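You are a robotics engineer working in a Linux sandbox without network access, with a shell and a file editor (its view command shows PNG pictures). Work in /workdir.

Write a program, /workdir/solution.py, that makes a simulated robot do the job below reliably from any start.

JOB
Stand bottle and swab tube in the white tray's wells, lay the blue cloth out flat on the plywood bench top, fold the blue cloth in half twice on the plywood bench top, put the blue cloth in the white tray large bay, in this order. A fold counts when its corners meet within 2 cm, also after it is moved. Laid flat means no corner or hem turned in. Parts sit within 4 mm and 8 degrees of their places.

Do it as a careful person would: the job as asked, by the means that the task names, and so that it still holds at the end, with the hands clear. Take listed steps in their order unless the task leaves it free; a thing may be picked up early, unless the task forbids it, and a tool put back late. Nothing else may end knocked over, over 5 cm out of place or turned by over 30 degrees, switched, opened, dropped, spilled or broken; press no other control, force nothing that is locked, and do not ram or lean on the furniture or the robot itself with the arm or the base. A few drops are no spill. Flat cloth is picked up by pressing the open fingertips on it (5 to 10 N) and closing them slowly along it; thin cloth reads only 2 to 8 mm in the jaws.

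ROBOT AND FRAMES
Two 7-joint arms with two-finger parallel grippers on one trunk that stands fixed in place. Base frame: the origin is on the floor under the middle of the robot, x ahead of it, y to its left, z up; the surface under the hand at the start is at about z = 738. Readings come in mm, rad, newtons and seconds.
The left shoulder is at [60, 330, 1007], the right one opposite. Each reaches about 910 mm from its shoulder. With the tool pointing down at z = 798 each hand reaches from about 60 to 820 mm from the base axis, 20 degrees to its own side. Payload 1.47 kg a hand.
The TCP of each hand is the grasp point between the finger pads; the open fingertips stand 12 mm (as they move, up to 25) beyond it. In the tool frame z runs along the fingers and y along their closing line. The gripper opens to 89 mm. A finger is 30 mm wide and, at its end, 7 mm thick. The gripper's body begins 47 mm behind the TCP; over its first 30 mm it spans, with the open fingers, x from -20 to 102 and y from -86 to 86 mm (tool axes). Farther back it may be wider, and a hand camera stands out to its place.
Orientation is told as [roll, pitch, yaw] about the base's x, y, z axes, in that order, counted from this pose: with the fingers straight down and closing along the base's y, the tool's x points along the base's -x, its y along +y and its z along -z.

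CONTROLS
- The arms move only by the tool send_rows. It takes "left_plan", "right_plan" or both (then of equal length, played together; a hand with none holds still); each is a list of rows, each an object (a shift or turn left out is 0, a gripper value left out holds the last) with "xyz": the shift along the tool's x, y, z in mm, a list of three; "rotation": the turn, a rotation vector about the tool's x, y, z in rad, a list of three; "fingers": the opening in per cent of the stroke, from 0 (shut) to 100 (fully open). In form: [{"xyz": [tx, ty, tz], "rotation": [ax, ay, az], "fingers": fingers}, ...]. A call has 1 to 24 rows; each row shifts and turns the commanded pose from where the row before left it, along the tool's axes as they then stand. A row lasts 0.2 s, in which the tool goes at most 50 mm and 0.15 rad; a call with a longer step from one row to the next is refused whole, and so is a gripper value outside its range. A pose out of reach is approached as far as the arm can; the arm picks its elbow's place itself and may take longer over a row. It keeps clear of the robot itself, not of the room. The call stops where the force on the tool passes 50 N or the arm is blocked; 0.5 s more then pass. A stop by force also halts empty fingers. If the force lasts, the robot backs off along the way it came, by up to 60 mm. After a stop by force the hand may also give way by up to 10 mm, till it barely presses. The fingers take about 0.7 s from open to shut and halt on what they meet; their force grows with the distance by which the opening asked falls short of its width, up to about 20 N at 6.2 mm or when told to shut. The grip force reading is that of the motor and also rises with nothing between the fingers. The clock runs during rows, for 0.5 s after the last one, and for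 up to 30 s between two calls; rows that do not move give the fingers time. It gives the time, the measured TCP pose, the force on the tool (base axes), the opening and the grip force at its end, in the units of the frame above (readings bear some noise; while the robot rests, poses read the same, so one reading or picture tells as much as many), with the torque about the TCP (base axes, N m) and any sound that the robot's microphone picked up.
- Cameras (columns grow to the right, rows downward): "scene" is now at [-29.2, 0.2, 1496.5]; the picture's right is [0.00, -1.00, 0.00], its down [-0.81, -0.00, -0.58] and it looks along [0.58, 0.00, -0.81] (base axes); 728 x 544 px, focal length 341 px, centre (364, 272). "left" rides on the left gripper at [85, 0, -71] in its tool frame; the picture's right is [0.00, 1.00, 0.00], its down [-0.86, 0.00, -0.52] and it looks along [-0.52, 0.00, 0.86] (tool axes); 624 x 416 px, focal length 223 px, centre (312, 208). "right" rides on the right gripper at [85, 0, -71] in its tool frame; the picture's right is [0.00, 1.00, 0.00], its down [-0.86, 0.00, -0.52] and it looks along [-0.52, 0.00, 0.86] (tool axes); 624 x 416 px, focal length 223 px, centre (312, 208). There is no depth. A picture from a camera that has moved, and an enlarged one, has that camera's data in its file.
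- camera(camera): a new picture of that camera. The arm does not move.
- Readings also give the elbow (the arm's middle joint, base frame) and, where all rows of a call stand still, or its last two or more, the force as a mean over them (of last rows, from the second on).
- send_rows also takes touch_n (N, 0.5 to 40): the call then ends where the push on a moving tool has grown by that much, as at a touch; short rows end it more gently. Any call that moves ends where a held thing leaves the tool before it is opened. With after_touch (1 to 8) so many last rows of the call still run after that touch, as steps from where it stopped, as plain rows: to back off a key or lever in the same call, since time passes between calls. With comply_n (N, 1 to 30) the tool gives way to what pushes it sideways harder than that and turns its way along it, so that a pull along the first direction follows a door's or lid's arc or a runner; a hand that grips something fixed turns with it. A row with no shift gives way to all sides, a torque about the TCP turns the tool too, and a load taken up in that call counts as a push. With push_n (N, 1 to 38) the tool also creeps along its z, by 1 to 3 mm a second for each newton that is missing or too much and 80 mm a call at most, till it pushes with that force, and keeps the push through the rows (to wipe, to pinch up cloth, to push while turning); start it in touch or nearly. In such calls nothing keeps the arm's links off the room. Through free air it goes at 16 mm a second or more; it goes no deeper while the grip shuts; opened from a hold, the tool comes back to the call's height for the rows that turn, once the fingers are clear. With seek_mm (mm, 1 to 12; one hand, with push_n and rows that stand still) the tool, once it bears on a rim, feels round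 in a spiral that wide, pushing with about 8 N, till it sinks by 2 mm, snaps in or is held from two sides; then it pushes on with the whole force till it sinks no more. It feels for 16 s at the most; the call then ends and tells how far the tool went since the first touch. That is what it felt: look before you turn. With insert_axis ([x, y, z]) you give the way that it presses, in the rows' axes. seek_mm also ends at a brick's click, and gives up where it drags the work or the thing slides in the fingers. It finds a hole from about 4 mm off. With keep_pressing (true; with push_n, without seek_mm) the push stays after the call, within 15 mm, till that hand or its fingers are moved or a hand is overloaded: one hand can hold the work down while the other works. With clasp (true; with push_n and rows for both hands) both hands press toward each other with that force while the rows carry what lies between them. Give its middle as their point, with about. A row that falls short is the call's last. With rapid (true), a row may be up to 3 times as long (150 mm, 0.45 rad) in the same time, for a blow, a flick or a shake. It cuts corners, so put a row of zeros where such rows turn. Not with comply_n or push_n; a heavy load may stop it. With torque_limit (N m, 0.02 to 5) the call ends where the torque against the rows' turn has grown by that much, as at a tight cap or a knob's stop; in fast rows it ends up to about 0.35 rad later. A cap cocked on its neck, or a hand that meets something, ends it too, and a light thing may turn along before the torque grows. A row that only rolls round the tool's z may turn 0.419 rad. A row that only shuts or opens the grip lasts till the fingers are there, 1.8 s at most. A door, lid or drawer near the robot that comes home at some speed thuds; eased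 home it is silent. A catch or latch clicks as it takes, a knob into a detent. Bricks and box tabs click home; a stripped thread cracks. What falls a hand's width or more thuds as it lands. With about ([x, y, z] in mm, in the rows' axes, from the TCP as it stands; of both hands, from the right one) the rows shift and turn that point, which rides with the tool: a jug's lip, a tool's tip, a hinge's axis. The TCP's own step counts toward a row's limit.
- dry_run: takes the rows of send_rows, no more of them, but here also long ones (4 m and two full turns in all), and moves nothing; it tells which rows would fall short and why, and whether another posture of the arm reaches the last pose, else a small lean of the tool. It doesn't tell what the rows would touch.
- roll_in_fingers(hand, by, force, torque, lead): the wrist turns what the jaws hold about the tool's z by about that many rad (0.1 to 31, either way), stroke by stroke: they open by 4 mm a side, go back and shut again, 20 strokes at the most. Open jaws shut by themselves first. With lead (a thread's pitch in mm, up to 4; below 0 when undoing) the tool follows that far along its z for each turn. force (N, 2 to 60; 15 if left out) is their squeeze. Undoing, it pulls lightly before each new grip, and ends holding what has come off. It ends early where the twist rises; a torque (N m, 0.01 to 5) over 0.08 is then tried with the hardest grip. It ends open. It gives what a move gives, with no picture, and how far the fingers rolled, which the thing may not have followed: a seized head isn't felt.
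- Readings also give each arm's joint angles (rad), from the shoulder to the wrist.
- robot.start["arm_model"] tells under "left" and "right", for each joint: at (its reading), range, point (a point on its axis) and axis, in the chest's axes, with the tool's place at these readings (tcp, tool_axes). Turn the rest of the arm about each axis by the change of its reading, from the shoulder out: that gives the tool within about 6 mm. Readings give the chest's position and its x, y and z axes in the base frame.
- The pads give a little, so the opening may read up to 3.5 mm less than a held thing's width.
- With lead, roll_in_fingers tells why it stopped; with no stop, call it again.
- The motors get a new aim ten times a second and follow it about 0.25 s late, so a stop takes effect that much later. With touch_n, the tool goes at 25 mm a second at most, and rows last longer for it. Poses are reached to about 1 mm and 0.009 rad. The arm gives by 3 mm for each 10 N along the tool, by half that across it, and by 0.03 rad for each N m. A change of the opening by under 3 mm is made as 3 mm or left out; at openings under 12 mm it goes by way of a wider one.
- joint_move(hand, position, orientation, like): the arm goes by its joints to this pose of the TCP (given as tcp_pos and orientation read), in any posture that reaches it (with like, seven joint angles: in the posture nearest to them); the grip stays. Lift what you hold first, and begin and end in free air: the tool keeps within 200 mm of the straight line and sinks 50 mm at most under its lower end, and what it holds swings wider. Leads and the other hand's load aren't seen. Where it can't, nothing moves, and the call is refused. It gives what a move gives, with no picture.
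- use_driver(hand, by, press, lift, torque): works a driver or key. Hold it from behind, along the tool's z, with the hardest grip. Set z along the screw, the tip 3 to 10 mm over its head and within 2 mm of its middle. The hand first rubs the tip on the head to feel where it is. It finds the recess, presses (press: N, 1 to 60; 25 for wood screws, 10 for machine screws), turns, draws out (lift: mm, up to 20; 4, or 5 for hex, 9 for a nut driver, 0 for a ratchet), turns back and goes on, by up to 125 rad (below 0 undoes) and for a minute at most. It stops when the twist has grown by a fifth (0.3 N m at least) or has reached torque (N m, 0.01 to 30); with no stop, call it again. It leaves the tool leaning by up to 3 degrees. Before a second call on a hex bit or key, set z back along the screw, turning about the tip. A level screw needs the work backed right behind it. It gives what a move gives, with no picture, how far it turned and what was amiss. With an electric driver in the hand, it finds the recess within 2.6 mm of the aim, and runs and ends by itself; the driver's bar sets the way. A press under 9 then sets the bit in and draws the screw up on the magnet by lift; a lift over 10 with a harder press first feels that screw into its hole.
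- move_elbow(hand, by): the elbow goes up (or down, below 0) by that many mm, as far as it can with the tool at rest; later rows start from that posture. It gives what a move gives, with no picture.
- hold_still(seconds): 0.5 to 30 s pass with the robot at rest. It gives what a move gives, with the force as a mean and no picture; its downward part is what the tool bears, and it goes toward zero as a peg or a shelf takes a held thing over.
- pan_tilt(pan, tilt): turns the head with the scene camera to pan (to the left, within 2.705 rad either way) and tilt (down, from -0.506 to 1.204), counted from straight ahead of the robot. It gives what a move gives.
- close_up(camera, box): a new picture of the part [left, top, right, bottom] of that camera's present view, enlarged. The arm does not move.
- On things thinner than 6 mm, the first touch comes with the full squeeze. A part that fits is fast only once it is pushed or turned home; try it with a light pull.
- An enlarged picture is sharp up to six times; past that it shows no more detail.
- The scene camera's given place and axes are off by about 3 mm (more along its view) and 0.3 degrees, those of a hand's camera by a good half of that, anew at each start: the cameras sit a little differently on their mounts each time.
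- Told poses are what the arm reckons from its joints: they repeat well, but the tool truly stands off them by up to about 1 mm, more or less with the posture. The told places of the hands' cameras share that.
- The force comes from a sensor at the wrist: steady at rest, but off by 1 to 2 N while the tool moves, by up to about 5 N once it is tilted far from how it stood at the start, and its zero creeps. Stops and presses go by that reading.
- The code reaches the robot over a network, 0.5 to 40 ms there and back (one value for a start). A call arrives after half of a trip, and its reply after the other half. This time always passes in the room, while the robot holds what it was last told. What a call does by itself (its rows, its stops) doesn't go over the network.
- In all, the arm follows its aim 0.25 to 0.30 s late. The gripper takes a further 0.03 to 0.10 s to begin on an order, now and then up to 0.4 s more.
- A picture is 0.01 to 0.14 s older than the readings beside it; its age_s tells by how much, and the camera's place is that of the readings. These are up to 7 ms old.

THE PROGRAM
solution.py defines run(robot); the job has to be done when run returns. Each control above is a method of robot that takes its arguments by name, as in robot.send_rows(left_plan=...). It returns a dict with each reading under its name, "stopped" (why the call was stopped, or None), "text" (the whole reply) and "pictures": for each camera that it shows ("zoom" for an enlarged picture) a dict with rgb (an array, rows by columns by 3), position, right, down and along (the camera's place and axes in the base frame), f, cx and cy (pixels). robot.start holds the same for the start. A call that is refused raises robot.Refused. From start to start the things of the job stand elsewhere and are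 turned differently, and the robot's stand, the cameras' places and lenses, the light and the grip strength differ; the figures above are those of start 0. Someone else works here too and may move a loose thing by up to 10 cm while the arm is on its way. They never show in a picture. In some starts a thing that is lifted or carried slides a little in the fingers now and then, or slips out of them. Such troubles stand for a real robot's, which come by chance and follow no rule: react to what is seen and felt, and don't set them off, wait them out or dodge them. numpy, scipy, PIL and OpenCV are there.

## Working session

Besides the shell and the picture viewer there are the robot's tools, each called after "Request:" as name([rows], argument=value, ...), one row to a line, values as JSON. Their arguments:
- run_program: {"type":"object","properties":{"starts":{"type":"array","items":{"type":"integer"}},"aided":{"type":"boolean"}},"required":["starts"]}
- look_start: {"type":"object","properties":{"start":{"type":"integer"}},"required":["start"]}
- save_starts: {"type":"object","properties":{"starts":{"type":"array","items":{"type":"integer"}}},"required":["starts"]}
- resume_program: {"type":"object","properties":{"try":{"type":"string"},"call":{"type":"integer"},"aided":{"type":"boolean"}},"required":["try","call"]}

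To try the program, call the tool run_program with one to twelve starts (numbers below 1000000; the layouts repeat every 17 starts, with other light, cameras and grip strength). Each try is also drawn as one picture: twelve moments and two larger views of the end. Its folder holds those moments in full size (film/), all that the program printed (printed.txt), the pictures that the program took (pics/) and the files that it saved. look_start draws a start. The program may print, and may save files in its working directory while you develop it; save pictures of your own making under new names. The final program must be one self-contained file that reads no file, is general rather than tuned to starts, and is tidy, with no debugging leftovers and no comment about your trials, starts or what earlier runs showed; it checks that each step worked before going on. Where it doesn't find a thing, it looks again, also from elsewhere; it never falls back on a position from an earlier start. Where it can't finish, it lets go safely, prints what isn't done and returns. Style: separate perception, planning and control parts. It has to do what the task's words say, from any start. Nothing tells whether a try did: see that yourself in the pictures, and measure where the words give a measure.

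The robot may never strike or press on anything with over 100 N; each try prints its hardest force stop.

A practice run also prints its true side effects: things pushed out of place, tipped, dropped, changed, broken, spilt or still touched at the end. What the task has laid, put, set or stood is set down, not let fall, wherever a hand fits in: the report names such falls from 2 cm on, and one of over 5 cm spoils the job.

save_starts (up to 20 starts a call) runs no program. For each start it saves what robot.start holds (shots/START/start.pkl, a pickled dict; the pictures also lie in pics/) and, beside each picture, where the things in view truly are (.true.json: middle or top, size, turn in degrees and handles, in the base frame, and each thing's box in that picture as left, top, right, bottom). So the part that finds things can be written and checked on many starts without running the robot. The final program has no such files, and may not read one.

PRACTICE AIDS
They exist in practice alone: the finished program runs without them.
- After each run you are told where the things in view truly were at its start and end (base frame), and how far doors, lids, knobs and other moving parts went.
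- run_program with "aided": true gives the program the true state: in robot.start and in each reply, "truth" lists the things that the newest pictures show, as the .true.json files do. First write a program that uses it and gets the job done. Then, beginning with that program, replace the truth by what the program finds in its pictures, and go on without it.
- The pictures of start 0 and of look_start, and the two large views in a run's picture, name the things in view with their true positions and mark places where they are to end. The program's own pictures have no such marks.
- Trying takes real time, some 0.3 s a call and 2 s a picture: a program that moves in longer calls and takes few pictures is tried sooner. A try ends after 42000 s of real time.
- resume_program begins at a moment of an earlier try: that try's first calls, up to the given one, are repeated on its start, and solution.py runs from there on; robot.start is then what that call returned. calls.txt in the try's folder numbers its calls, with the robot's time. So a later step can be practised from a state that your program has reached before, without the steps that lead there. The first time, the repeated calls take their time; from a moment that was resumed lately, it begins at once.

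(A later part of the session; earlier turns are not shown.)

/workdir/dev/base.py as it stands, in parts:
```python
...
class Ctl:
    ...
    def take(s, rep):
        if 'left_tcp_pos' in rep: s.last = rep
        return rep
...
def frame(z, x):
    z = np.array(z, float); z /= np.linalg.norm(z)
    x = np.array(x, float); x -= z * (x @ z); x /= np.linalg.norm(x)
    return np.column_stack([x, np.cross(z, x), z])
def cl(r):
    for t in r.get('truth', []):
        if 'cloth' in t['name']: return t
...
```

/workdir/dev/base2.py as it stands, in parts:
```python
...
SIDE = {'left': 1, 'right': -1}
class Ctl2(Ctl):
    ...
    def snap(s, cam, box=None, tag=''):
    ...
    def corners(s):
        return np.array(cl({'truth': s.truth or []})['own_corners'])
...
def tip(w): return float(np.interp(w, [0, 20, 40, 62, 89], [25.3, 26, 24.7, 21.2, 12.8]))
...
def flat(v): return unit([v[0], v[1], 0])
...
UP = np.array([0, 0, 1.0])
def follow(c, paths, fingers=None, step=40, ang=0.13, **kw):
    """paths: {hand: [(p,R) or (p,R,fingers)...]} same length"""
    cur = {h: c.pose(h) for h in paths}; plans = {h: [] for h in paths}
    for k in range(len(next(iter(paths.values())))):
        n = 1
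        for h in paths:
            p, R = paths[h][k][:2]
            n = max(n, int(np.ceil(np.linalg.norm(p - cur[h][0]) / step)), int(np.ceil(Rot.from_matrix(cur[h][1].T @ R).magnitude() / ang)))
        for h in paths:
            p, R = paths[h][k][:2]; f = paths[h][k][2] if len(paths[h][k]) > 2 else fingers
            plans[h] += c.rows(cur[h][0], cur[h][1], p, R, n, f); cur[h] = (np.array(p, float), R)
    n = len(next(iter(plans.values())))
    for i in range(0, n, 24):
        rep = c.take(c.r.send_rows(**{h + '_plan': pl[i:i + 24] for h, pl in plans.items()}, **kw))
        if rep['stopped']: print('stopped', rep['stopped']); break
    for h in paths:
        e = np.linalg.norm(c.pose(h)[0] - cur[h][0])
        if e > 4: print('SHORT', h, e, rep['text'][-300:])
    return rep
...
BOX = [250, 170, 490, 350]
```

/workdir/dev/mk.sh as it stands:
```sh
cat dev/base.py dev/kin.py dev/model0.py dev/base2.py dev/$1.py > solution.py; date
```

View /workdir/tmp/a.png

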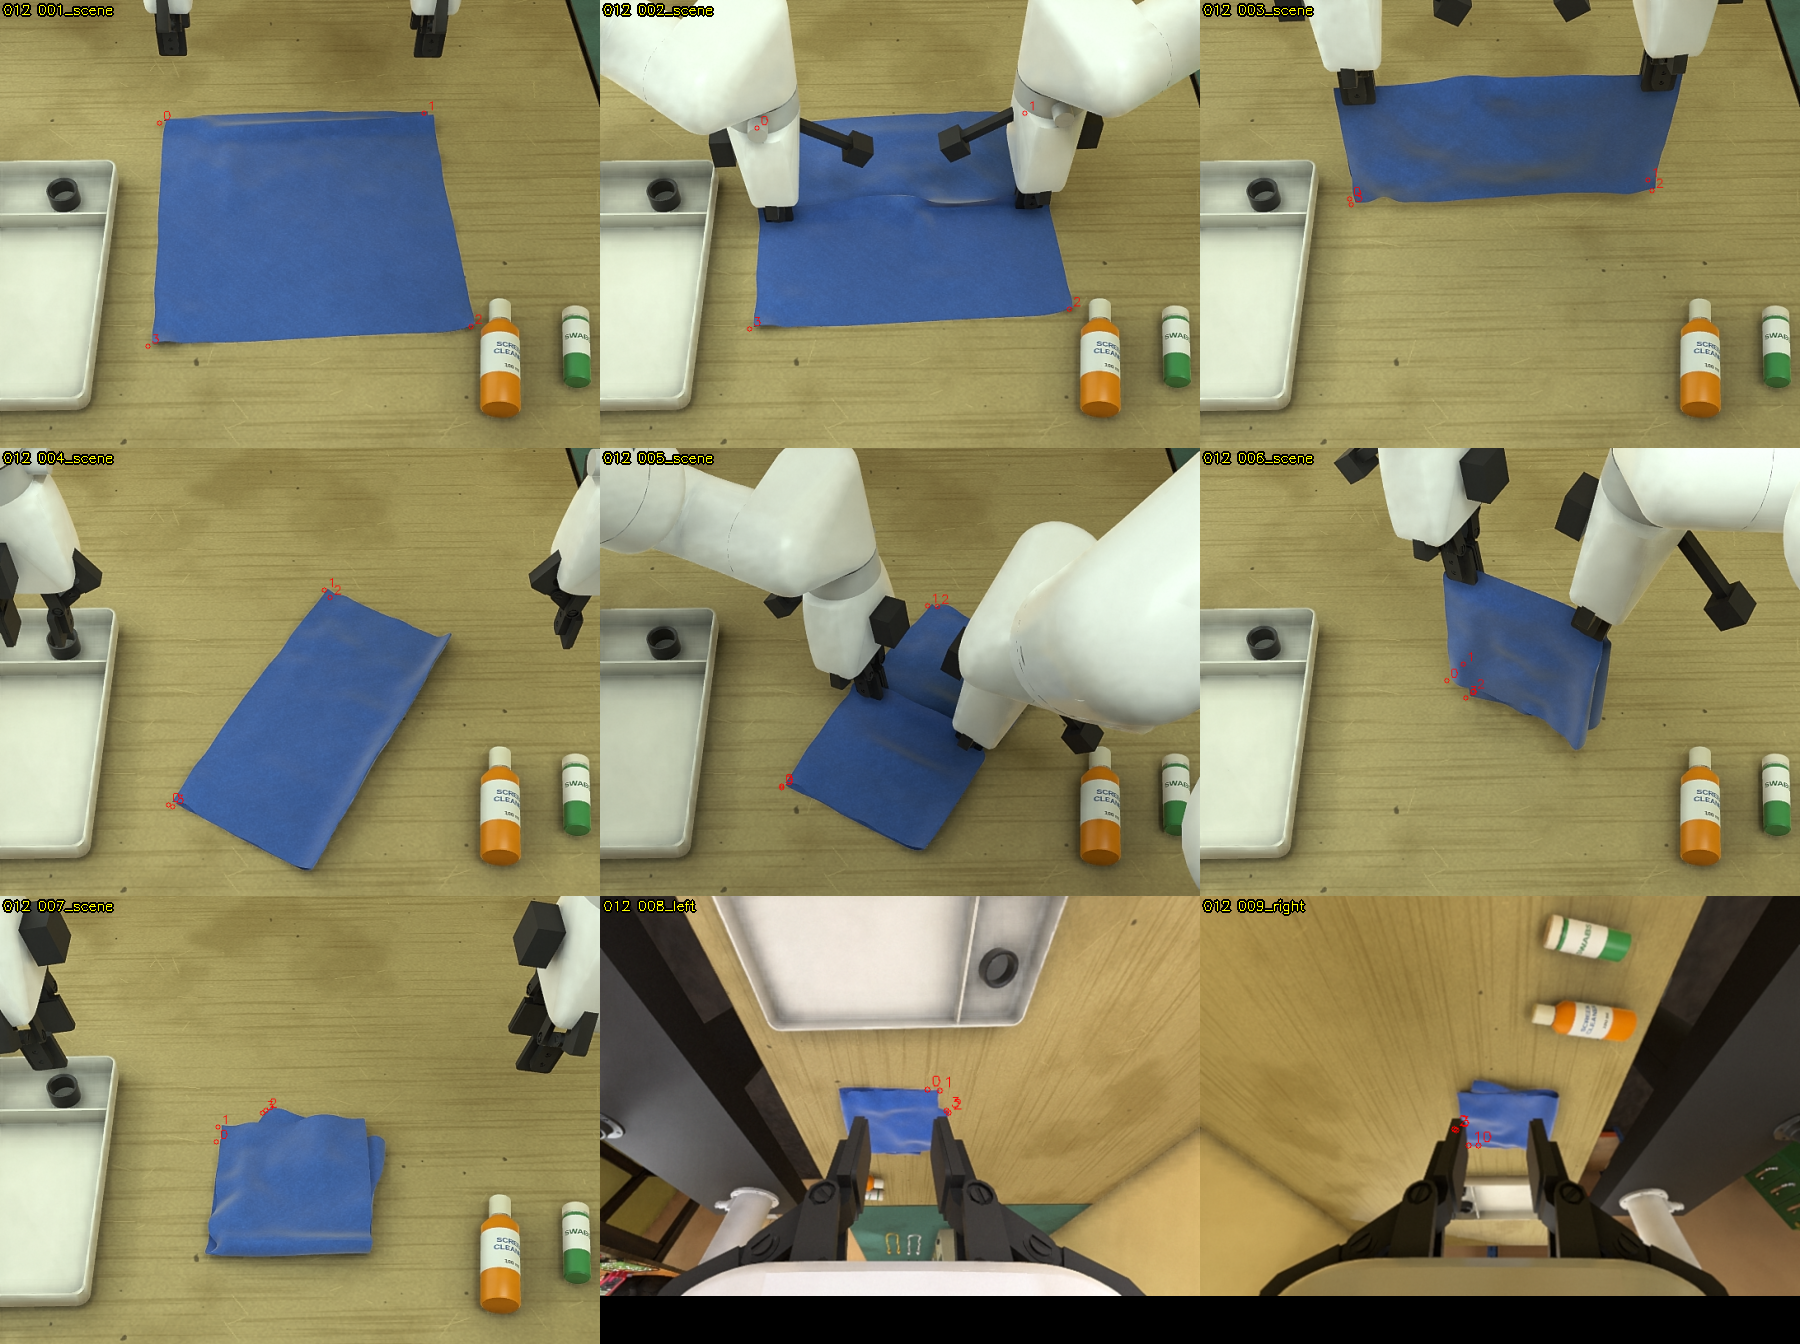

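```bash
cd /workdir; grep -n ' 132.5' runs/012_start0/calls.txt; cat >> dev/base2.py <<'EOF'
Z = 738.0
def pair_pose(mid, ang, W, h, inward, tilt=0.0):
    out = {}
    for hand, s in SIDE.items():
        o = s * np.array([-np.sin(ang), np.cos(ang), 0])
        R = frame(-UP * np.cos(tilt) - o * np.sin(tilt), -o if inward else o)
        t = np.array([mid[0], mid[1], Z + h]) + o * W / 2
        out[hand] = (t - R[:, 2] * 25.3, R)
    return out
def pinch2(c, G, w, Zs, force=7, stop=12):
    G = {h: (np.array([P[0], P[1], Zs + 1.5 + tip(w) * -R[2, 2] + 15 * abs(R[2, 0])]), R) for h, (P, R) in G.items()}
    follow(c, {h: [(P + [0,0,25], R), (P + [0,0,1], R)] for h, (P, R) in G.items()}, fingers=w / 0.89)
    t0 = c.last['time']
    r = c.take(c.r.send_rows(**{h + '_plan': [{}, {}, {'fingers': stop / 0.89}] for h in G}, push_n=force))
    print('closed', r['time'] - t0, [(r[h + '_opening'], r[h + '_grasp_force'], r[h + '_wrist_force'][2], r[h + '_tcp_pos'][2]) for h in G])
    r = c.take(c.r.send_rows(**{h + '_plan': [{'xyz': [0,0,-0.25 * force]}, {'xyz': [0,0,-0.01]}, {'fingers': 0}] for h in G}))
    print('pinched', r['time'] - t0, [(r[h + '_opening'], r[h + '_grasp_force'], r[h + '_wrist_force'][2], r[h + '_tcp_pos'][2]) for h in G])
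class Ctl3(Ctl2):
    def pair(c, pts, W, inward, tilt=0.0, **kw):
        P = [pair_pose(p[0], p[1], W, p[2], inward, tilt) for p in pts]
        return follow(c, {h: [q[h] + tuple(p[3:]) for p, q in zip(pts, P)] for h in SIDE}, **kw)
    def report(c, box=BOX):
        c.snap('scene', box); t = cl({'truth': c.truth}); C = c.corners()
        D = np.linalg.norm(C[:, None] - C[None], axis=2)
        print(c.last['time'], C.astype(int).tolist(), t['lies_open'], t['top_z'], 'd01 02 03 12 13 23', np.round(D[np.triu_indices(4, 1)]), [(c.last[h + '_opening'], c.last[h + '_grasp_force']) for h in SIDE])
        return C, np.array(t['corners'])
EOF
sed -i "s/if e > 4: print('SHORT', h, e, rep\['text'\]\[-300:\])/if e > 7: print('SHORT', h, e, [l for l in rep['text'].split(chr(10)) if 'short' in l])/" dev/base2.py
cat > dev/e11.py <<'EOF'
def run(robot):
    c = Ctl3(robot); X = np.array([1.0, 0, 0])
    C, O = c.report()
    A1 = 1.05; n = np.array([np.cos(A1), np.sin(A1), 0]); e = np.cross(UP, n)
    s = O @ e; lo = O[np.argsort(s)[:2]]; hi = O[np.argsort(s)[2:]]
    lo = lo[np.argsort(lo @ n)]; hi = hi[np.argsort(hi @ n)]
    b = (lo[0] + hi[0]) / 2; a = (lo[1] + hi[1]) / 2
    e = flat(a - b); ang = np.arctan2(-e[0], e[1]); W = np.linalg.norm(a - b) - 44; mid = (a + b) / 2; T = 0.16
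    c.pair([(mid, ang, 120)], W + 120, False, T); c.pair([(mid, ang, 40)], W, False, T)
    G = pair_pose(mid, ang, W, 0, False, T); pinch2(c, G, 64, Z + 2.5, 10); c.report(); c.snap('left', [212,150,412,300]); c.snap('right', [212,150,412,300])
    c.pair([(mid, ang, 100), (mid, ang, 190)], W, False, T, step=25, fingers=0); c.report(); c.snap('left', [212,100,412,300]); c.snap('right', [212,100,412,300])
    n = X; M = np.array([480, 0, 0])
    c.pair([(M + n * 110, 0, 190)], W, False, T, step=25, fingers=0); c.report()
    c.pair([(M + n * 60, 0, 150), (M - n * 50, 0, 48), (M - n * 82, 0, 18)], W, False, T, step=20, fingers=0)
    c.pair([(M - n * 92, 0, 18, 30), (M - n * 96, 0, 18, 40), (M - n * 105, 0, 60, 40), (M - n * 105, 0, 130, 40)], W, False, T, step=20)
    c.pair([(M, 0, 200)], 420, False, T)
    C, O = c.report()
EOF
sh dev/mk.sh e11
```

```text
85:85 132.5 s send_rows
86:86 132.5 s close_up
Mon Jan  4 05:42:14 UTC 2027
```

```bash
cd /workdir; ls; ls dev; cat dev/base.py; cat dev/kin.py; cat dev/base2.py
```

```text
dev
pics
runs
shots
solution.py
start0
tmp
base.py
base2.py
e1.py
e10.py
e11.py
e2.py
e3.py
e4.py
e5.py
e6.py
e7.py
e8.py
e9.py
kin.py
mk.sh
model0.py
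mont.py
view.py
import numpy as np, cv2, time, json
from scipy.spatial.transform import Rotation as Rot
R0 = np.diag([-1.0, 1.0, -1.0])
def rot(roll=0, pitch=0, yaw=0):
    return Rot.from_euler('xyz', [roll, pitch, yaw]).as_matrix() @ R0
def rpy(R):
    return Rot.from_matrix(R @ R0).as_euler('xyz')
class Ctl:
    def __init__(s, robot):
        s.r = robot; s.last = robot.start; s.n = 0
    def take(s, rep):
        if 'left_tcp_pos' in rep: s.last = rep
        return rep
    def pose(s, h):
        return np.array(s.last[h + '_tcp_pos'], float), rot(*s.last[h + '_orientation'])
    def rows(s, p0, Ra, p1, Rb, n, fingers=None):
        rv = Rot.from_matrix(Ra.T @ Rb).as_rotvec() / n
        out = []; R = Ra.copy(); d = (np.array(p1) - p0) / n
        for i in range(n):
            row = {'xyz': (R.T @ d).tolist(), 'rotation': rv.tolist()}
            if fingers is not None: row['fingers'] = fingers
            out.append(row); R = R @ Rot.from_rotvec(rv).as_matrix()
        return out
    def move(s, goals, step=40, turn=0.13, fingers=None, **kw):
        st = {h: s.pose(h) for h in goals}
        n = 1
        for h, (p, R) in goals.items():
            R = st[h][1] if R is None else R
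            n = max(n, int(np.ceil(np.linalg.norm(np.array(p) - st[h][0]) / step)), int(np.ceil(Rot.from_matrix(st[h][1].T @ R).magnitude() / turn)))
        plans = {h: s.rows(st[h][0], st[h][1], p, st[h][1] if R is None else R, n, fingers) for h, (p, R) in goals.items()}
        for i in range(0, n, 24):
            rep = s.take(s.r.send_rows(**{h + '_plan': pl[i:i + 24] for h, pl in plans.items()}, **kw))
            if rep['stopped']:
                print('stopped', rep['stopped']); break
        return rep
    def grip(s, h, pct, n=1):
        return s.take(s.r.send_rows(**{h + '_plan': [{'fingers': pct}] * n}))
def frame(z, x):
    z = np.array(z, float); z /= np.linalg.norm(z)
    x = np.array(x, float); x -= z * (x @ z); x /= np.linalg.norm(x)
    return np.column_stack([x, np.cross(z, x), z])
def cl(r):
    for t in r.get('truth', []):
        if 'cloth' in t['name']: return t
_t0 = time.time()
def show(r, h='left right', tag=''):
    t = cl(r)
    print(tag, r.get('time'), 'wall %.0f' % (time.time() - _t0), (r['stopped'] or '')[:90])
    for k in h.split():
        if k + '_tcp_pos' in r: print('   ', k, r[k+'_tcp_pos'], r[k+'_wrist_force'], r[k+'_opening'], r[k+'_grasp_force'], np.round(r[k+'_joint angles'],1).tolist())
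    if t: print('    ', np.array(t['own_corners']).astype(int).tolist(), t['lies_open'])
def project(pic, P):
    d = np.atleast_2d(P) - pic['position']
    z = d @ pic['along']
    return np.column_stack([pic['cx'] + pic['f'] * (d @ pic['right']) / z, pic['cy'] + pic['f'] * (d @ pic['down']) / z])
def zoom(robot, cam, full, P, margin=10):
    uv = project(full, np.array(P, float))
    h, w = full['rgb'].shape[:2]
    lo = np.maximum(uv.min(0) - margin, 0); hi = np.minimum(uv.max(0) + margin, [w, h])
    return robot.close_up(camera=cam, box=[int(lo[0]), int(lo[1]), int(hi[0]), int(hi[1])])
def skew(a):
    return np.array([[0, -a[2], a[1]], [a[2], 0, -a[0]], [-a[1], a[0], 0]])
def rotvec(R):
    return cv2.Rodrigues(R)[0].ravel()
class Arm:
    def __init__(s, model, chest):
        s.q0 = np.array(model['at']); s.range = np.array(model['range'])
        s.point = np.array(model['point']) + chest
        s.axis = np.array(model['axis']); s.axis /= np.linalg.norm(s.axis, axis=1)[:, None]
        s.K = [skew(a) for a in s.axis]; s.K2 = [k @ k for k in s.K]
        s.tcp = np.array(model['tcp']) + chest
        u, _, vt = np.linalg.svd(np.array(model['tool_axes']).T); s.R = u @ vt
    def fk(s, q):
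        R = np.eye(3); t = np.zeros(3); P = np.empty((7, 3)); W = np.empty((7, 3))
        for i, a in enumerate(q - s.q0):
            P[i] = R @ s.point[i] + t; W[i] = R @ s.axis[i]
            R = R @ (np.eye(3) + np.sin(a) * s.K[i] + (1 - np.cos(a)) * s.K2[i])
            t = P[i] - R @ s.point[i]
        return R @ s.tcp + t, R @ s.R, P, W
    def ik(s, p, R, q, like=None, iters=40):
        q = np.array(q, float)
        for it in range(iters):
            pp, RR, P, W = s.fk(q)
            e = np.r_[(p - pp) / 300, rotvec(R @ RR.T)]
            J = np.vstack([np.cross(W, pp - P).T / 300, W.T])
            Ji = J.T @ np.linalg.inv(J @ J.T + 1e-3 * np.eye(6))
            dq = Ji @ e
            if like is not None and it < iters - 5:
                d = (like - q) * np.array([0.5, 0.1, 0.5, 0, 0, 0, 0]); dq += d - Ji @ (J @ d)
            q = np.clip(q + dq / max(1, np.abs(dq).max() / 0.4), s.range[:, 0] + 0.03, s.range[:, 1] - 0.03)
            if np.abs(dq).max() < 1e-3: break
        return q, np.linalg.norm(e) * 300
import pickle
SIDE = {'left': 1, 'right': -1}
class Ctl2(Ctl):
    def __init__(s, robot):
        super().__init__(robot)
        m = robot.start.get('arm_model', MODEL0)
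        s.arm = {h: Arm(m[h], np.array([0, 0, 1006.8])) for h in SIDE}
        if 'left_tcp_pos' not in s.last: s.take(robot.hold_still(seconds=0.5))
        s.k = 0
    def posture(s, h, p, R):
        p = np.array(p, float); w = p - 247 * R[:, 2]
        head = np.arctan2(330 - SIDE[h] * w[1], w[0] - 60)
        like = np.array([head - 0.6, 0.4, 0.6, 1.8, 0, 1.2, 0])
        best = None
        for q5 in (0, 1.3, -1.3):
            for q7 in (-2, 0, 2):
                q0 = like.copy(); q0[4] = q5; q0[6] = q7
                q, e = s.arm[h].ik(p, R, q0, like)
                cost = e * 10 + abs(q[4]) * 0.5 + abs(q[6]) * 0.2 + abs(q[2] - 0.6) + 2 * max(0, -q[5])
                if best is None or cost < best[0]: best = (cost, q, e)
        return best[1], best[2]
    def jump(s, h, p, R):
        q, e = s.posture(h, p, R)
        if e > 2: print('ik error', e)
        return s.take(s.r.joint_move(hand=h, position=[float(v) for v in p], orientation=rpy(R).tolist(), like=q.tolist()))
    def snap(s, cam, box=None, tag=''):
        r = s.r.camera(camera=cam) if box is None else s.r.close_up(camera=cam, box=[int(v) for v in box])
        pic = r['pictures'][cam if box is None else 'zoom']
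        s.k += 1
        d = dict(pic); d['rgb'] = cv2.imencode('.png', pic['rgb'][:, :, ::-1])[1]
        d['truth'] = r.get('truth'); d['state'] = {k: v for k, v in s.last.items() if k not in ('pictures', 'text', 'truth')}
        pickle.dump(d, open('snap%03d_%s%s.pkl' % (s.k, cam, tag), 'wb'))
        s.truth = r.get('truth')
        return pic
    def corners(s):
        return np.array(cl({'truth': s.truth or []})['own_corners'])
np.set_printoptions(precision=1, suppress=True, linewidth=150)
def tip(w): return float(np.interp(w, [0, 20, 40, 62, 89], [25.3, 26, 24.7, 21.2, 12.8]))
def unit(v):
    v = np.array(v, float); return v / np.linalg.norm(v)
def flat(v): return unit([v[0], v[1], 0])
def down_tool(close_dir, cam_hint):
    x = np.cross([0, 0, 1], close_dir)
    return frame([0, 0, -1], x if x @ np.array(cam_hint) > 0 else -x)
def turn(axis, a): return Rot.from_rotvec(unit(axis) * a).as_matrix()
UP = np.array([0, 0, 1.0])
def follow(c, paths, fingers=None, step=40, ang=0.13, **kw):
    """paths: {hand: [(p,R) or (p,R,fingers)...]} same length"""
    cur = {h: c.pose(h) for h in paths}; plans = {h: [] for h in paths}
    for k in range(len(next(iter(paths.values())))):
        n = 1
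        for h in paths:
            p, R = paths[h][k][:2]
            n = max(n, int(np.ceil(np.linalg.norm(p - cur[h][0]) / step)), int(np.ceil(Rot.from_matrix(cur[h][1].T @ R).magnitude() / ang)))
        for h in paths:
            p, R = paths[h][k][:2]; f = paths[h][k][2] if len(paths[h][k]) > 2 else fingers
            plans[h] += c.rows(cur[h][0], cur[h][1], p, R, n, f); cur[h] = (np.array(p, float), R)
    n = len(next(iter(plans.values())))
    for i in range(0, n, 24):
        rep = c.take(c.r.send_rows(**{h + '_plan': pl[i:i + 24] for h, pl in plans.items()}, **kw))
        if rep['stopped']: print('stopped', rep['stopped']); break
    for h in paths:
        e = np.linalg.norm(c.pose(h)[0] - cur[h][0])
        if e > 7: print('SHORT', h, e, [l for l in rep['text'].split(chr(10)) if 'short' in l])
    return rep
def pinch(c, G, w, Z, force=7):
    G = {h: (np.array([P[0], P[1], Z + 1.5 + tip(w)]), R) for h, (P, R) in G.items()}
    follow(c, {h: [(P + [0,0,25], R), (P + [0,0,1], R)] for h, (P, R) in G.items()}, fingers=w / 0.89)
    r = c.take(c.r.send_rows(**{h + '_plan': [{}, {}, {'fingers': 0}] for h in G}, push_n=force))
    r = c.take(c.r.send_rows(**{h + '_plan': [{'fingers': 0}] for h in G}))
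    print('pinched', r['time'], [(r[h + '_opening'], r[h + '_grasp_force'], r[h + '_wrist_force'][2]) for h in G])
BOX = [250, 170, 490, 350]
Z = 738.0
def pair_pose(mid, ang, W, h, inward, tilt=0.0):
    out = {}
    for hand, s in SIDE.items():
        o = s * np.array([-np.sin(ang), np.cos(ang), 0])
        R = frame(-UP * np.cos(tilt) - o * np.sin(tilt), -o if inward else o)
        t = np.array([mid[0], mid[1], Z + h]) + o * W / 2
        out[hand] = (t - R[:, 2] * 25.3, R)
    return out
def pinch2(c, G, w, Zs, force=7, stop=12):
    G = {h: (np.array([P[0], P[1], Zs + 1.5 + tip(w) * -R[2, 2] + 15 * abs(R[2, 0])]), R) for h, (P, R) in G.items()}
    follow(c, {h: [(P + [0,0,25], R), (P + [0,0,1], R)] for h, (P, R) in G.items()}, fingers=w / 0.89)
    t0 = c.last['time']
    r = c.take(c.r.send_rows(**{h + '_plan': [{}, {}, {'fingers': stop / 0.89}] for h in G}, push_n=force))
    print('closed', r['time'] - t0, [(r[h + '_opening'], r[h + '_grasp_force'], r[h + '_wrist_force'][2], r[h + '_tcp_pos'][2]) for h in G])
    r = c.take(c.r.send_rows(**{h + '_plan': [{'xyz': [0,0,-0.25 * force]}, {'xyz': [0,0,-0.01]}, {'fingers': 0}] for h in G}))
    print('pinched', r['time'] - t0, [(r[h + '_opening'], r[h + '_grasp_force'], r[h + '_wrist_force'][2], r[h + '_tcp_pos'][2]) for h in G])
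class Ctl3(Ctl2):
    def pair(c, pts, W, inward, tilt=0.0, **kw):
        P = [pair_pose(p[0], p[1], W, p[2], inward, tilt) for p in pts]
        return follow(c, {h: [q[h] + tuple(p[3:]) for p, q in zip(pts, P)] for h in SIDE}, **kw)
    def report(c, box=BOX):
        c.snap('scene', box); t = cl({'truth': c.truth}); C = c.corners()
        D = np.linalg.norm(C[:, None] - C[None], axis=2)
        print(c.last['time'], C.astype(int).tolist(), t['lies_open'], t['top_z'], 'd01 02 03 12 13 23', np.round(D[np.triu_indices(4, 1)]), [(c.last[h + '_opening'], c.last[h + '_grasp_force']) for h in SIDE])
        return C, np.array(t['corners'])
```

```bash
cd /workdir; cat dev/e11.py; echo ------; cat dev/e10.py; echo -----; cat dev/mk.sh; cat dev/view.py; cat dev/mont.py; ls tries 2>/dev/null | tail -20
```

```text
def run(robot):
    c = Ctl3(robot); X = np.array([1.0, 0, 0])
    C, O = c.report()
    A1 = 1.05; n = np.array([np.cos(A1), np.sin(A1), 0]); e = np.cross(UP, n)
    s = O @ e; lo = O[np.argsort(s)[:2]]; hi = O[np.argsort(s)[2:]]
    lo = lo[np.argsort(lo @ n)]; hi = hi[np.argsort(hi @ n)]
    b = (lo[0] + hi[0]) / 2; a = (lo[1] + hi[1]) / 2
    e = flat(a - b); ang = np.arctan2(-e[0], e[1]); W = np.linalg.norm(a - b) - 44; mid = (a + b) / 2; T = 0.16
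    c.pair([(mid, ang, 120)], W + 120, False, T); c.pair([(mid, ang, 40)], W, False, T)
    G = pair_pose(mid, ang, W, 0, False, T); pinch2(c, G, 64, Z + 2.5, 10); c.report(); c.snap('left', [212,150,412,300]); c.snap('right', [212,150,412,300])
    c.pair([(mid, ang, 100), (mid, ang, 190)], W, False, T, step=25, fingers=0); c.report(); c.snap('left', [212,100,412,300]); c.snap('right', [212,100,412,300])
    n = X; M = np.array([480, 0, 0])
    c.pair([(M + n * 110, 0, 190)], W, False, T, step=25, fingers=0); c.report()
    c.pair([(M + n * 60, 0, 150), (M - n * 50, 0, 48), (M - n * 82, 0, 18)], W, False, T, step=20, fingers=0)
    c.pair([(M - n * 92, 0, 18, 30), (M - n * 96, 0, 18, 40), (M - n * 105, 0, 60, 40), (M - n * 105, 0, 130, 40)], W, False, T, step=20)
    c.pair([(M, 0, 200)], 420, False, T)
    C, O = c.report()
------
Z = 738.0
def pair_pose(mid, ang, W, h, inward, tilt=0.0):
    """mid xy, ang: yaw of the line from base y, h fingertip height"""
    out = {}
    for hand, s in SIDE.items():
        o = s * np.array([-np.sin(ang), np.cos(ang), 0])
        R = frame(-UP * np.cos(tilt) - o * np.sin(tilt), -o if inward else o)
        t = np.array([mid[0], mid[1], Z + h]) + o * W / 2
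        out[hand] = (t - R[:, 2] * 25.3, R)
    return out
def run(robot):
    c = Ctl2(robot); X = np.array([1.0, 0, 0])
    def pair(pts, W, inward, tilt=0.0, **kw):
        P = [pair_pose(p[0], p[1], W, p[2], inward, tilt) for p in pts]
        return follow(c, {h: [q[h] + tuple(p[3:]) for p, q in zip(pts, P)] for h in SIDE}, **kw)
    def report():
        c.snap('scene', BOX); t = cl({'truth': c.truth}); C = c.corners()
        print(c.last['time'], C.tolist(), t['corners'], t['lies_open'], t['top_z']); print(np.round(np.linalg.norm(C[:, None] - C[None], axis=2)))
        return C, np.array(t['corners'])
    C, O = report()
    a = C[3] + flat(C[0] - C[3]) * 165; b = C[2] + flat(C[1] - C[2]) * 165
    e = flat(a - b); ang = np.arctan2(-e[0], e[1]); W = np.linalg.norm(a - b) - 44; mid = (a + b) / 2
    pair([(mid, ang, 40)], W, True)
    pinch(c, pair_pose(mid, ang, W, 0, True), 46, Z); report()
    W -= 2
    pair([(mid, ang, 100), (mid, ang, 190)], W, True, step=25, fingers=0); report()
    A1 = 1.05; n = np.array([np.cos(A1), np.sin(A1), 0]); M = np.array([500, -20, 0])
    pair([(M + n * 110, A1, 190)], W, True, step=25, fingers=0)
    pair([(M + n * 60, A1, 150), (M - n * 50, A1, 45), (M - n * 82, A1, 15)], W, True, step=20, fingers=0)
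    pair([(M - n * 92, A1, 15, 30), (M - n * 96, A1, 15, 40), (M - n * 105, A1, 60, 40), (M - n * 105, A1, 130, 40)], W, True, step=20)
    show(c.move({'left': ([450, 220, 950], rot(yaw=np.pi)), 'right': ([450, -260, 950], rot(yaw=-np.pi))}))
    C, O = report()
    n = flat(O.mean(0) * 0 + n); e = np.cross(UP, n)
    s = O @ e; lo = O[np.argsort(s)[:2]]; hi = O[np.argsort(s)[2:]]
    lo = lo[np.argsort(lo @ n)]; hi = hi[np.argsort(hi @ n)]
    b = (lo[0] + hi[0]) / 2; a = (lo[1] + hi[1]) / 2
    e = flat(a - b); ang = np.arctan2(-e[0], e[1]); W = np.linalg.norm(a - b) - 36; mid = (a + b) / 2; T = 0.18
    print(ang, W)
    pair([(mid, ang, 120)], W + 120, False, T); pair([(mid, ang, 40)], W, False, T)
    G = pair_pose(mid, ang, W, 0, False, T); pinch(c, G, 46, Z + 3.5); report()
    pair([(mid, ang, 100), (mid, ang, 190)], W, False, T, step=25, fingers=0); report()
    n = X; M = np.array([480, 0, 0])
    pair([(M + n * 110, 0, 190)], W, False, T, step=25, fingers=0)
    pair([(M + n * 60, 0, 150), (M - n * 50, 0, 48), (M - n * 82, 0, 18)], W, False, T, step=20, fingers=0)
    pair([(M - n * 92, 0, 18, 30), (M - n * 96, 0, 18, 40), (M - n * 105, 0, 60, 40), (M - n * 105, 0, 130, 40)], W, False, T, step=20)
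    show(pair([(M, 0, 200)], 420, False, T))
    C, O = report()
    c.snap('left'); c.snap('right')
-----
cat dev/base.py dev/kin.py dev/model0.py dev/base2.py dev/$1.py > solution.py; date
import sys, glob, pickle, cv2, numpy as np, os
def load(f):
    d=pickle.load(open(f,'rb')); d['rgb']=cv2.imdecode(d['rgb'],1)[:,:,::-1].copy(); return d
def project(pic, P):
    d = np.atleast_2d(P) - pic['position']; z = d @ pic['along']
    return np.column_stack([pic['cx'] + pic['f'] * (d @ pic['right']) / z, pic['cy'] + pic['f'] * (d @ pic['down']) / z])
def draw(f):
    d=load(f); im=d['rgb'][:,:,::-1].copy()
    for t in d['truth'] or []:
        if 'own_corners' in t:
            for i,(u,v) in enumerate(project(d,np.array(t['own_corners']))):
                if abs(u)<5000 and abs(v)<5000:
                    cv2.circle(im,(int(u),int(v)),3,(0,0,255),1); cv2.putText(im,str(i),(int(u)+4,int(v)-4),0,0.5,(0,0,255),1)
    return im
def grid(ims,labs,cols,w,out):
    h=int(w*max(i.shape[0]/i.shape[1] for i in ims)); res=[]
    for lab,i in zip(labs,ims):
        s=w/i.shape[1]; j=cv2.resize(i,(w,min(h,int(i.shape[0]*s))),interpolation=cv2.INTER_AREA if s<1 else cv2.INTER_CUBIC)
        k=np.zeros((h,w,3),np.uint8); k[:j.shape[0]]=j
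        cv2.putText(k,lab,(3,14),0,0.45,(0,0,0),3); cv2.putText(k,lab,(3,14),0,0.45,(0,255,255),1); res.append(k)
    while len(res)%cols: res.append(res[0]*0)
    cv2.imwrite(out,np.vstack([np.hstack(res[i:i+cols]) for i in range(0,len(res),cols)]))
if __name__=='__main__':
    cols,w=int(sys.argv[1]),int(sys.argv[2])
    fs=sys.argv[3:] or sorted(glob.glob(sorted(glob.glob('runs/*'))[-1]+'/**/snap*.pkl',recursive=True))
    grid([draw(f) for f in fs],[f.split('/')[1][:3]+' '+os.path.basename(f)[4:-4] for f in fs],cols,w,'tmp/a.png')
import sys, cv2, numpy as np
def mont(files, out, cols=2, w=None):
    ims=[cv2.imread(f) for f in files]
    if w is None: w=ims[0].shape[1]
    h=int(w*max(i.shape[0]/i.shape[1] for i in ims))
    res=[]
    for f,i in zip(files,ims):
        s=w/i.shape[1]; j=cv2.resize(i,(w,min(h,int(i.shape[0]*s))),interpolation=cv2.INTER_AREA if s<1 else cv2.INTER_CUBIC)
        k=np.zeros((h,w,3),np.uint8); k[:j.shape[0]]=j
        p=f.split('/'); lab=(p[-3][-14:]+'/' if len(p)>2 else '')+p[-1][:-4]
        cv2.putText(k,lab,(3,14),0,0.45,(0,0,0),3); cv2.putText(k,lab,(3,14),0,0.45,(0,255,255),1); res.append(k)
    while len(res)%cols: res.append(res[0]*0)
    cv2.imwrite(out,np.vstack([np.hstack(res[i:i+cols]) for i in range(0,len(res),cols)]))
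if __name__=='__main__':
    mont(sys.argv[4:],sys.argv[1],int(sys.argv[2]),int(sys.argv[3]))
```

Request:
resume_program(try="012_start0", call=85, aided=true)

```text
start 0: the program ran to its end; ended at 160 s after 19 calls; force stops 0; side effects: none; picture: runs/013_start0/film.png
truly, at the start (base frame, mm): orange cleaner bottle middle [381.0, -198.0, 757.0], turned -98.0 degrees; green swab tube middle [392.0, -288.0, 751.0], turned -100.0 degrees; blue cloth middle [565.0, -233.0, 760.0], its own corners [[686.0, -295.0, 739.0], [641.0, -213.0, 739.0], [492.0, -171.0, 742.0], [517.0, -290.0, 759.0]], 27% lying open; plywood bench top top [669.0, 214.0, 738.0], turned -89.0 degrees; white tray large bay top [434.0, 308.0, 742.0], turned -89.0 degrees; white cleaning tray middle [471.0, 309.0, 753.0], turned -89.0 degrees
truly, at the end (base frame, mm): orange cleaner bottle middle [379.0, -208.0, 757.0], turned -98.0 degrees; green swab tube middle [392.0, -288.0, 751.0], turned -100.0 degrees; blue cloth middle [454.0, 12.0, 743.0], its own corners [[511.0, 101.0, 740.0], [527.0, 95.0, 741.0], [526.0, 100.0, 740.0], [524.0, 94.0, 739.0]], 25% lying open; plywood bench top top [669.0, 214.0, 738.0], turned -89.0 degrees; white tray large bay top [434.0, 308.0, 742.0], turned -89.0 degrees; white cleaning tray middle [471.0, 309.0, 753.0], turned -89.0 degrees
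132.5 [[387, 119, 739], [677, -45, 746], [672, -53, 739], [385, 115, 739]] 0.5 757.0 d01 02 03 12 13 23 [333. 333.   4.  12. 333. 333.] [(35.2, 0.0), (35.2, 0.1)]
closed 2.799999999999983 [(12.2, 3.3, 9.8, 766.9), (12.5, 2.9, 10.5, 767.0)]
pinched 8.900000000000006 [(6.1, 9.2, 8.6, 768.5), (3.5, 5.5, 6.2, 766.5)]
147.8 [[417, 104, 739], [649, -25, 742], [649, -27, 739], [414, 103, 739]] 0.42 769.0 d01 02 03 12 13 23 [265. 266.   3.   4. 268. 269.] [(6.1, 9.2), (3.5, 5.5)]
150.2 [[533, 52, 790], [555, 39, 795], [547, 49, 792], [529, 49, 785]] 0.07 947.0 d01 02 03 12 13 23 [26. 14.  7. 13. 30. 19.] [(3.5, 20.1), (3.5, 6.1)]
152.1 [[590, 98, 795], [607, 91, 799], [600, 101, 797], [588, 94, 791]] 0.06 950.0 d01 02 03 12 13 23 [19. 11.  6. 12. 21. 15.] [(3.5, 19.6), (3.5, 5.6)]
159.9 [[511, 101, 740], [527, 95, 741], [526, 100, 740], [524, 94, 739]] 0.25 760.0 d01 02 03 12 13 23 [17. 15. 15.  5.  4.  6.] [(35.5, 0.0), (35.2, 0.0)]
```

View /workdir/start0/pics/000_scene.png

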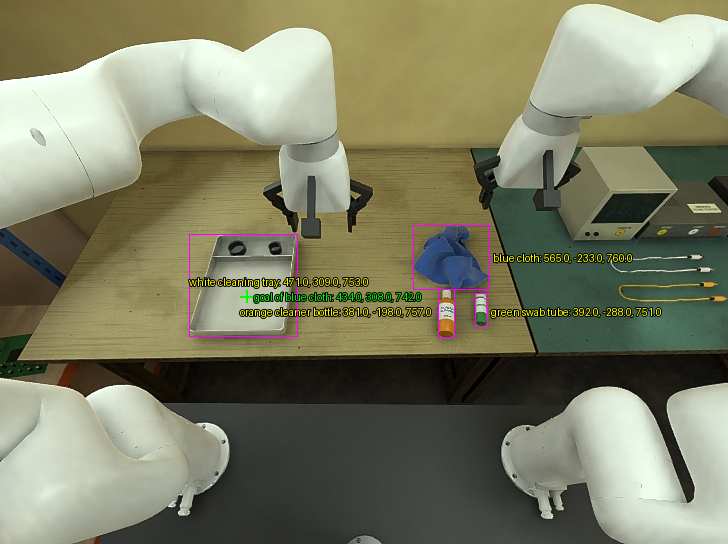

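```bash
cd /workdir; python dev/view.py 3 520
```

```text
(no output)
```

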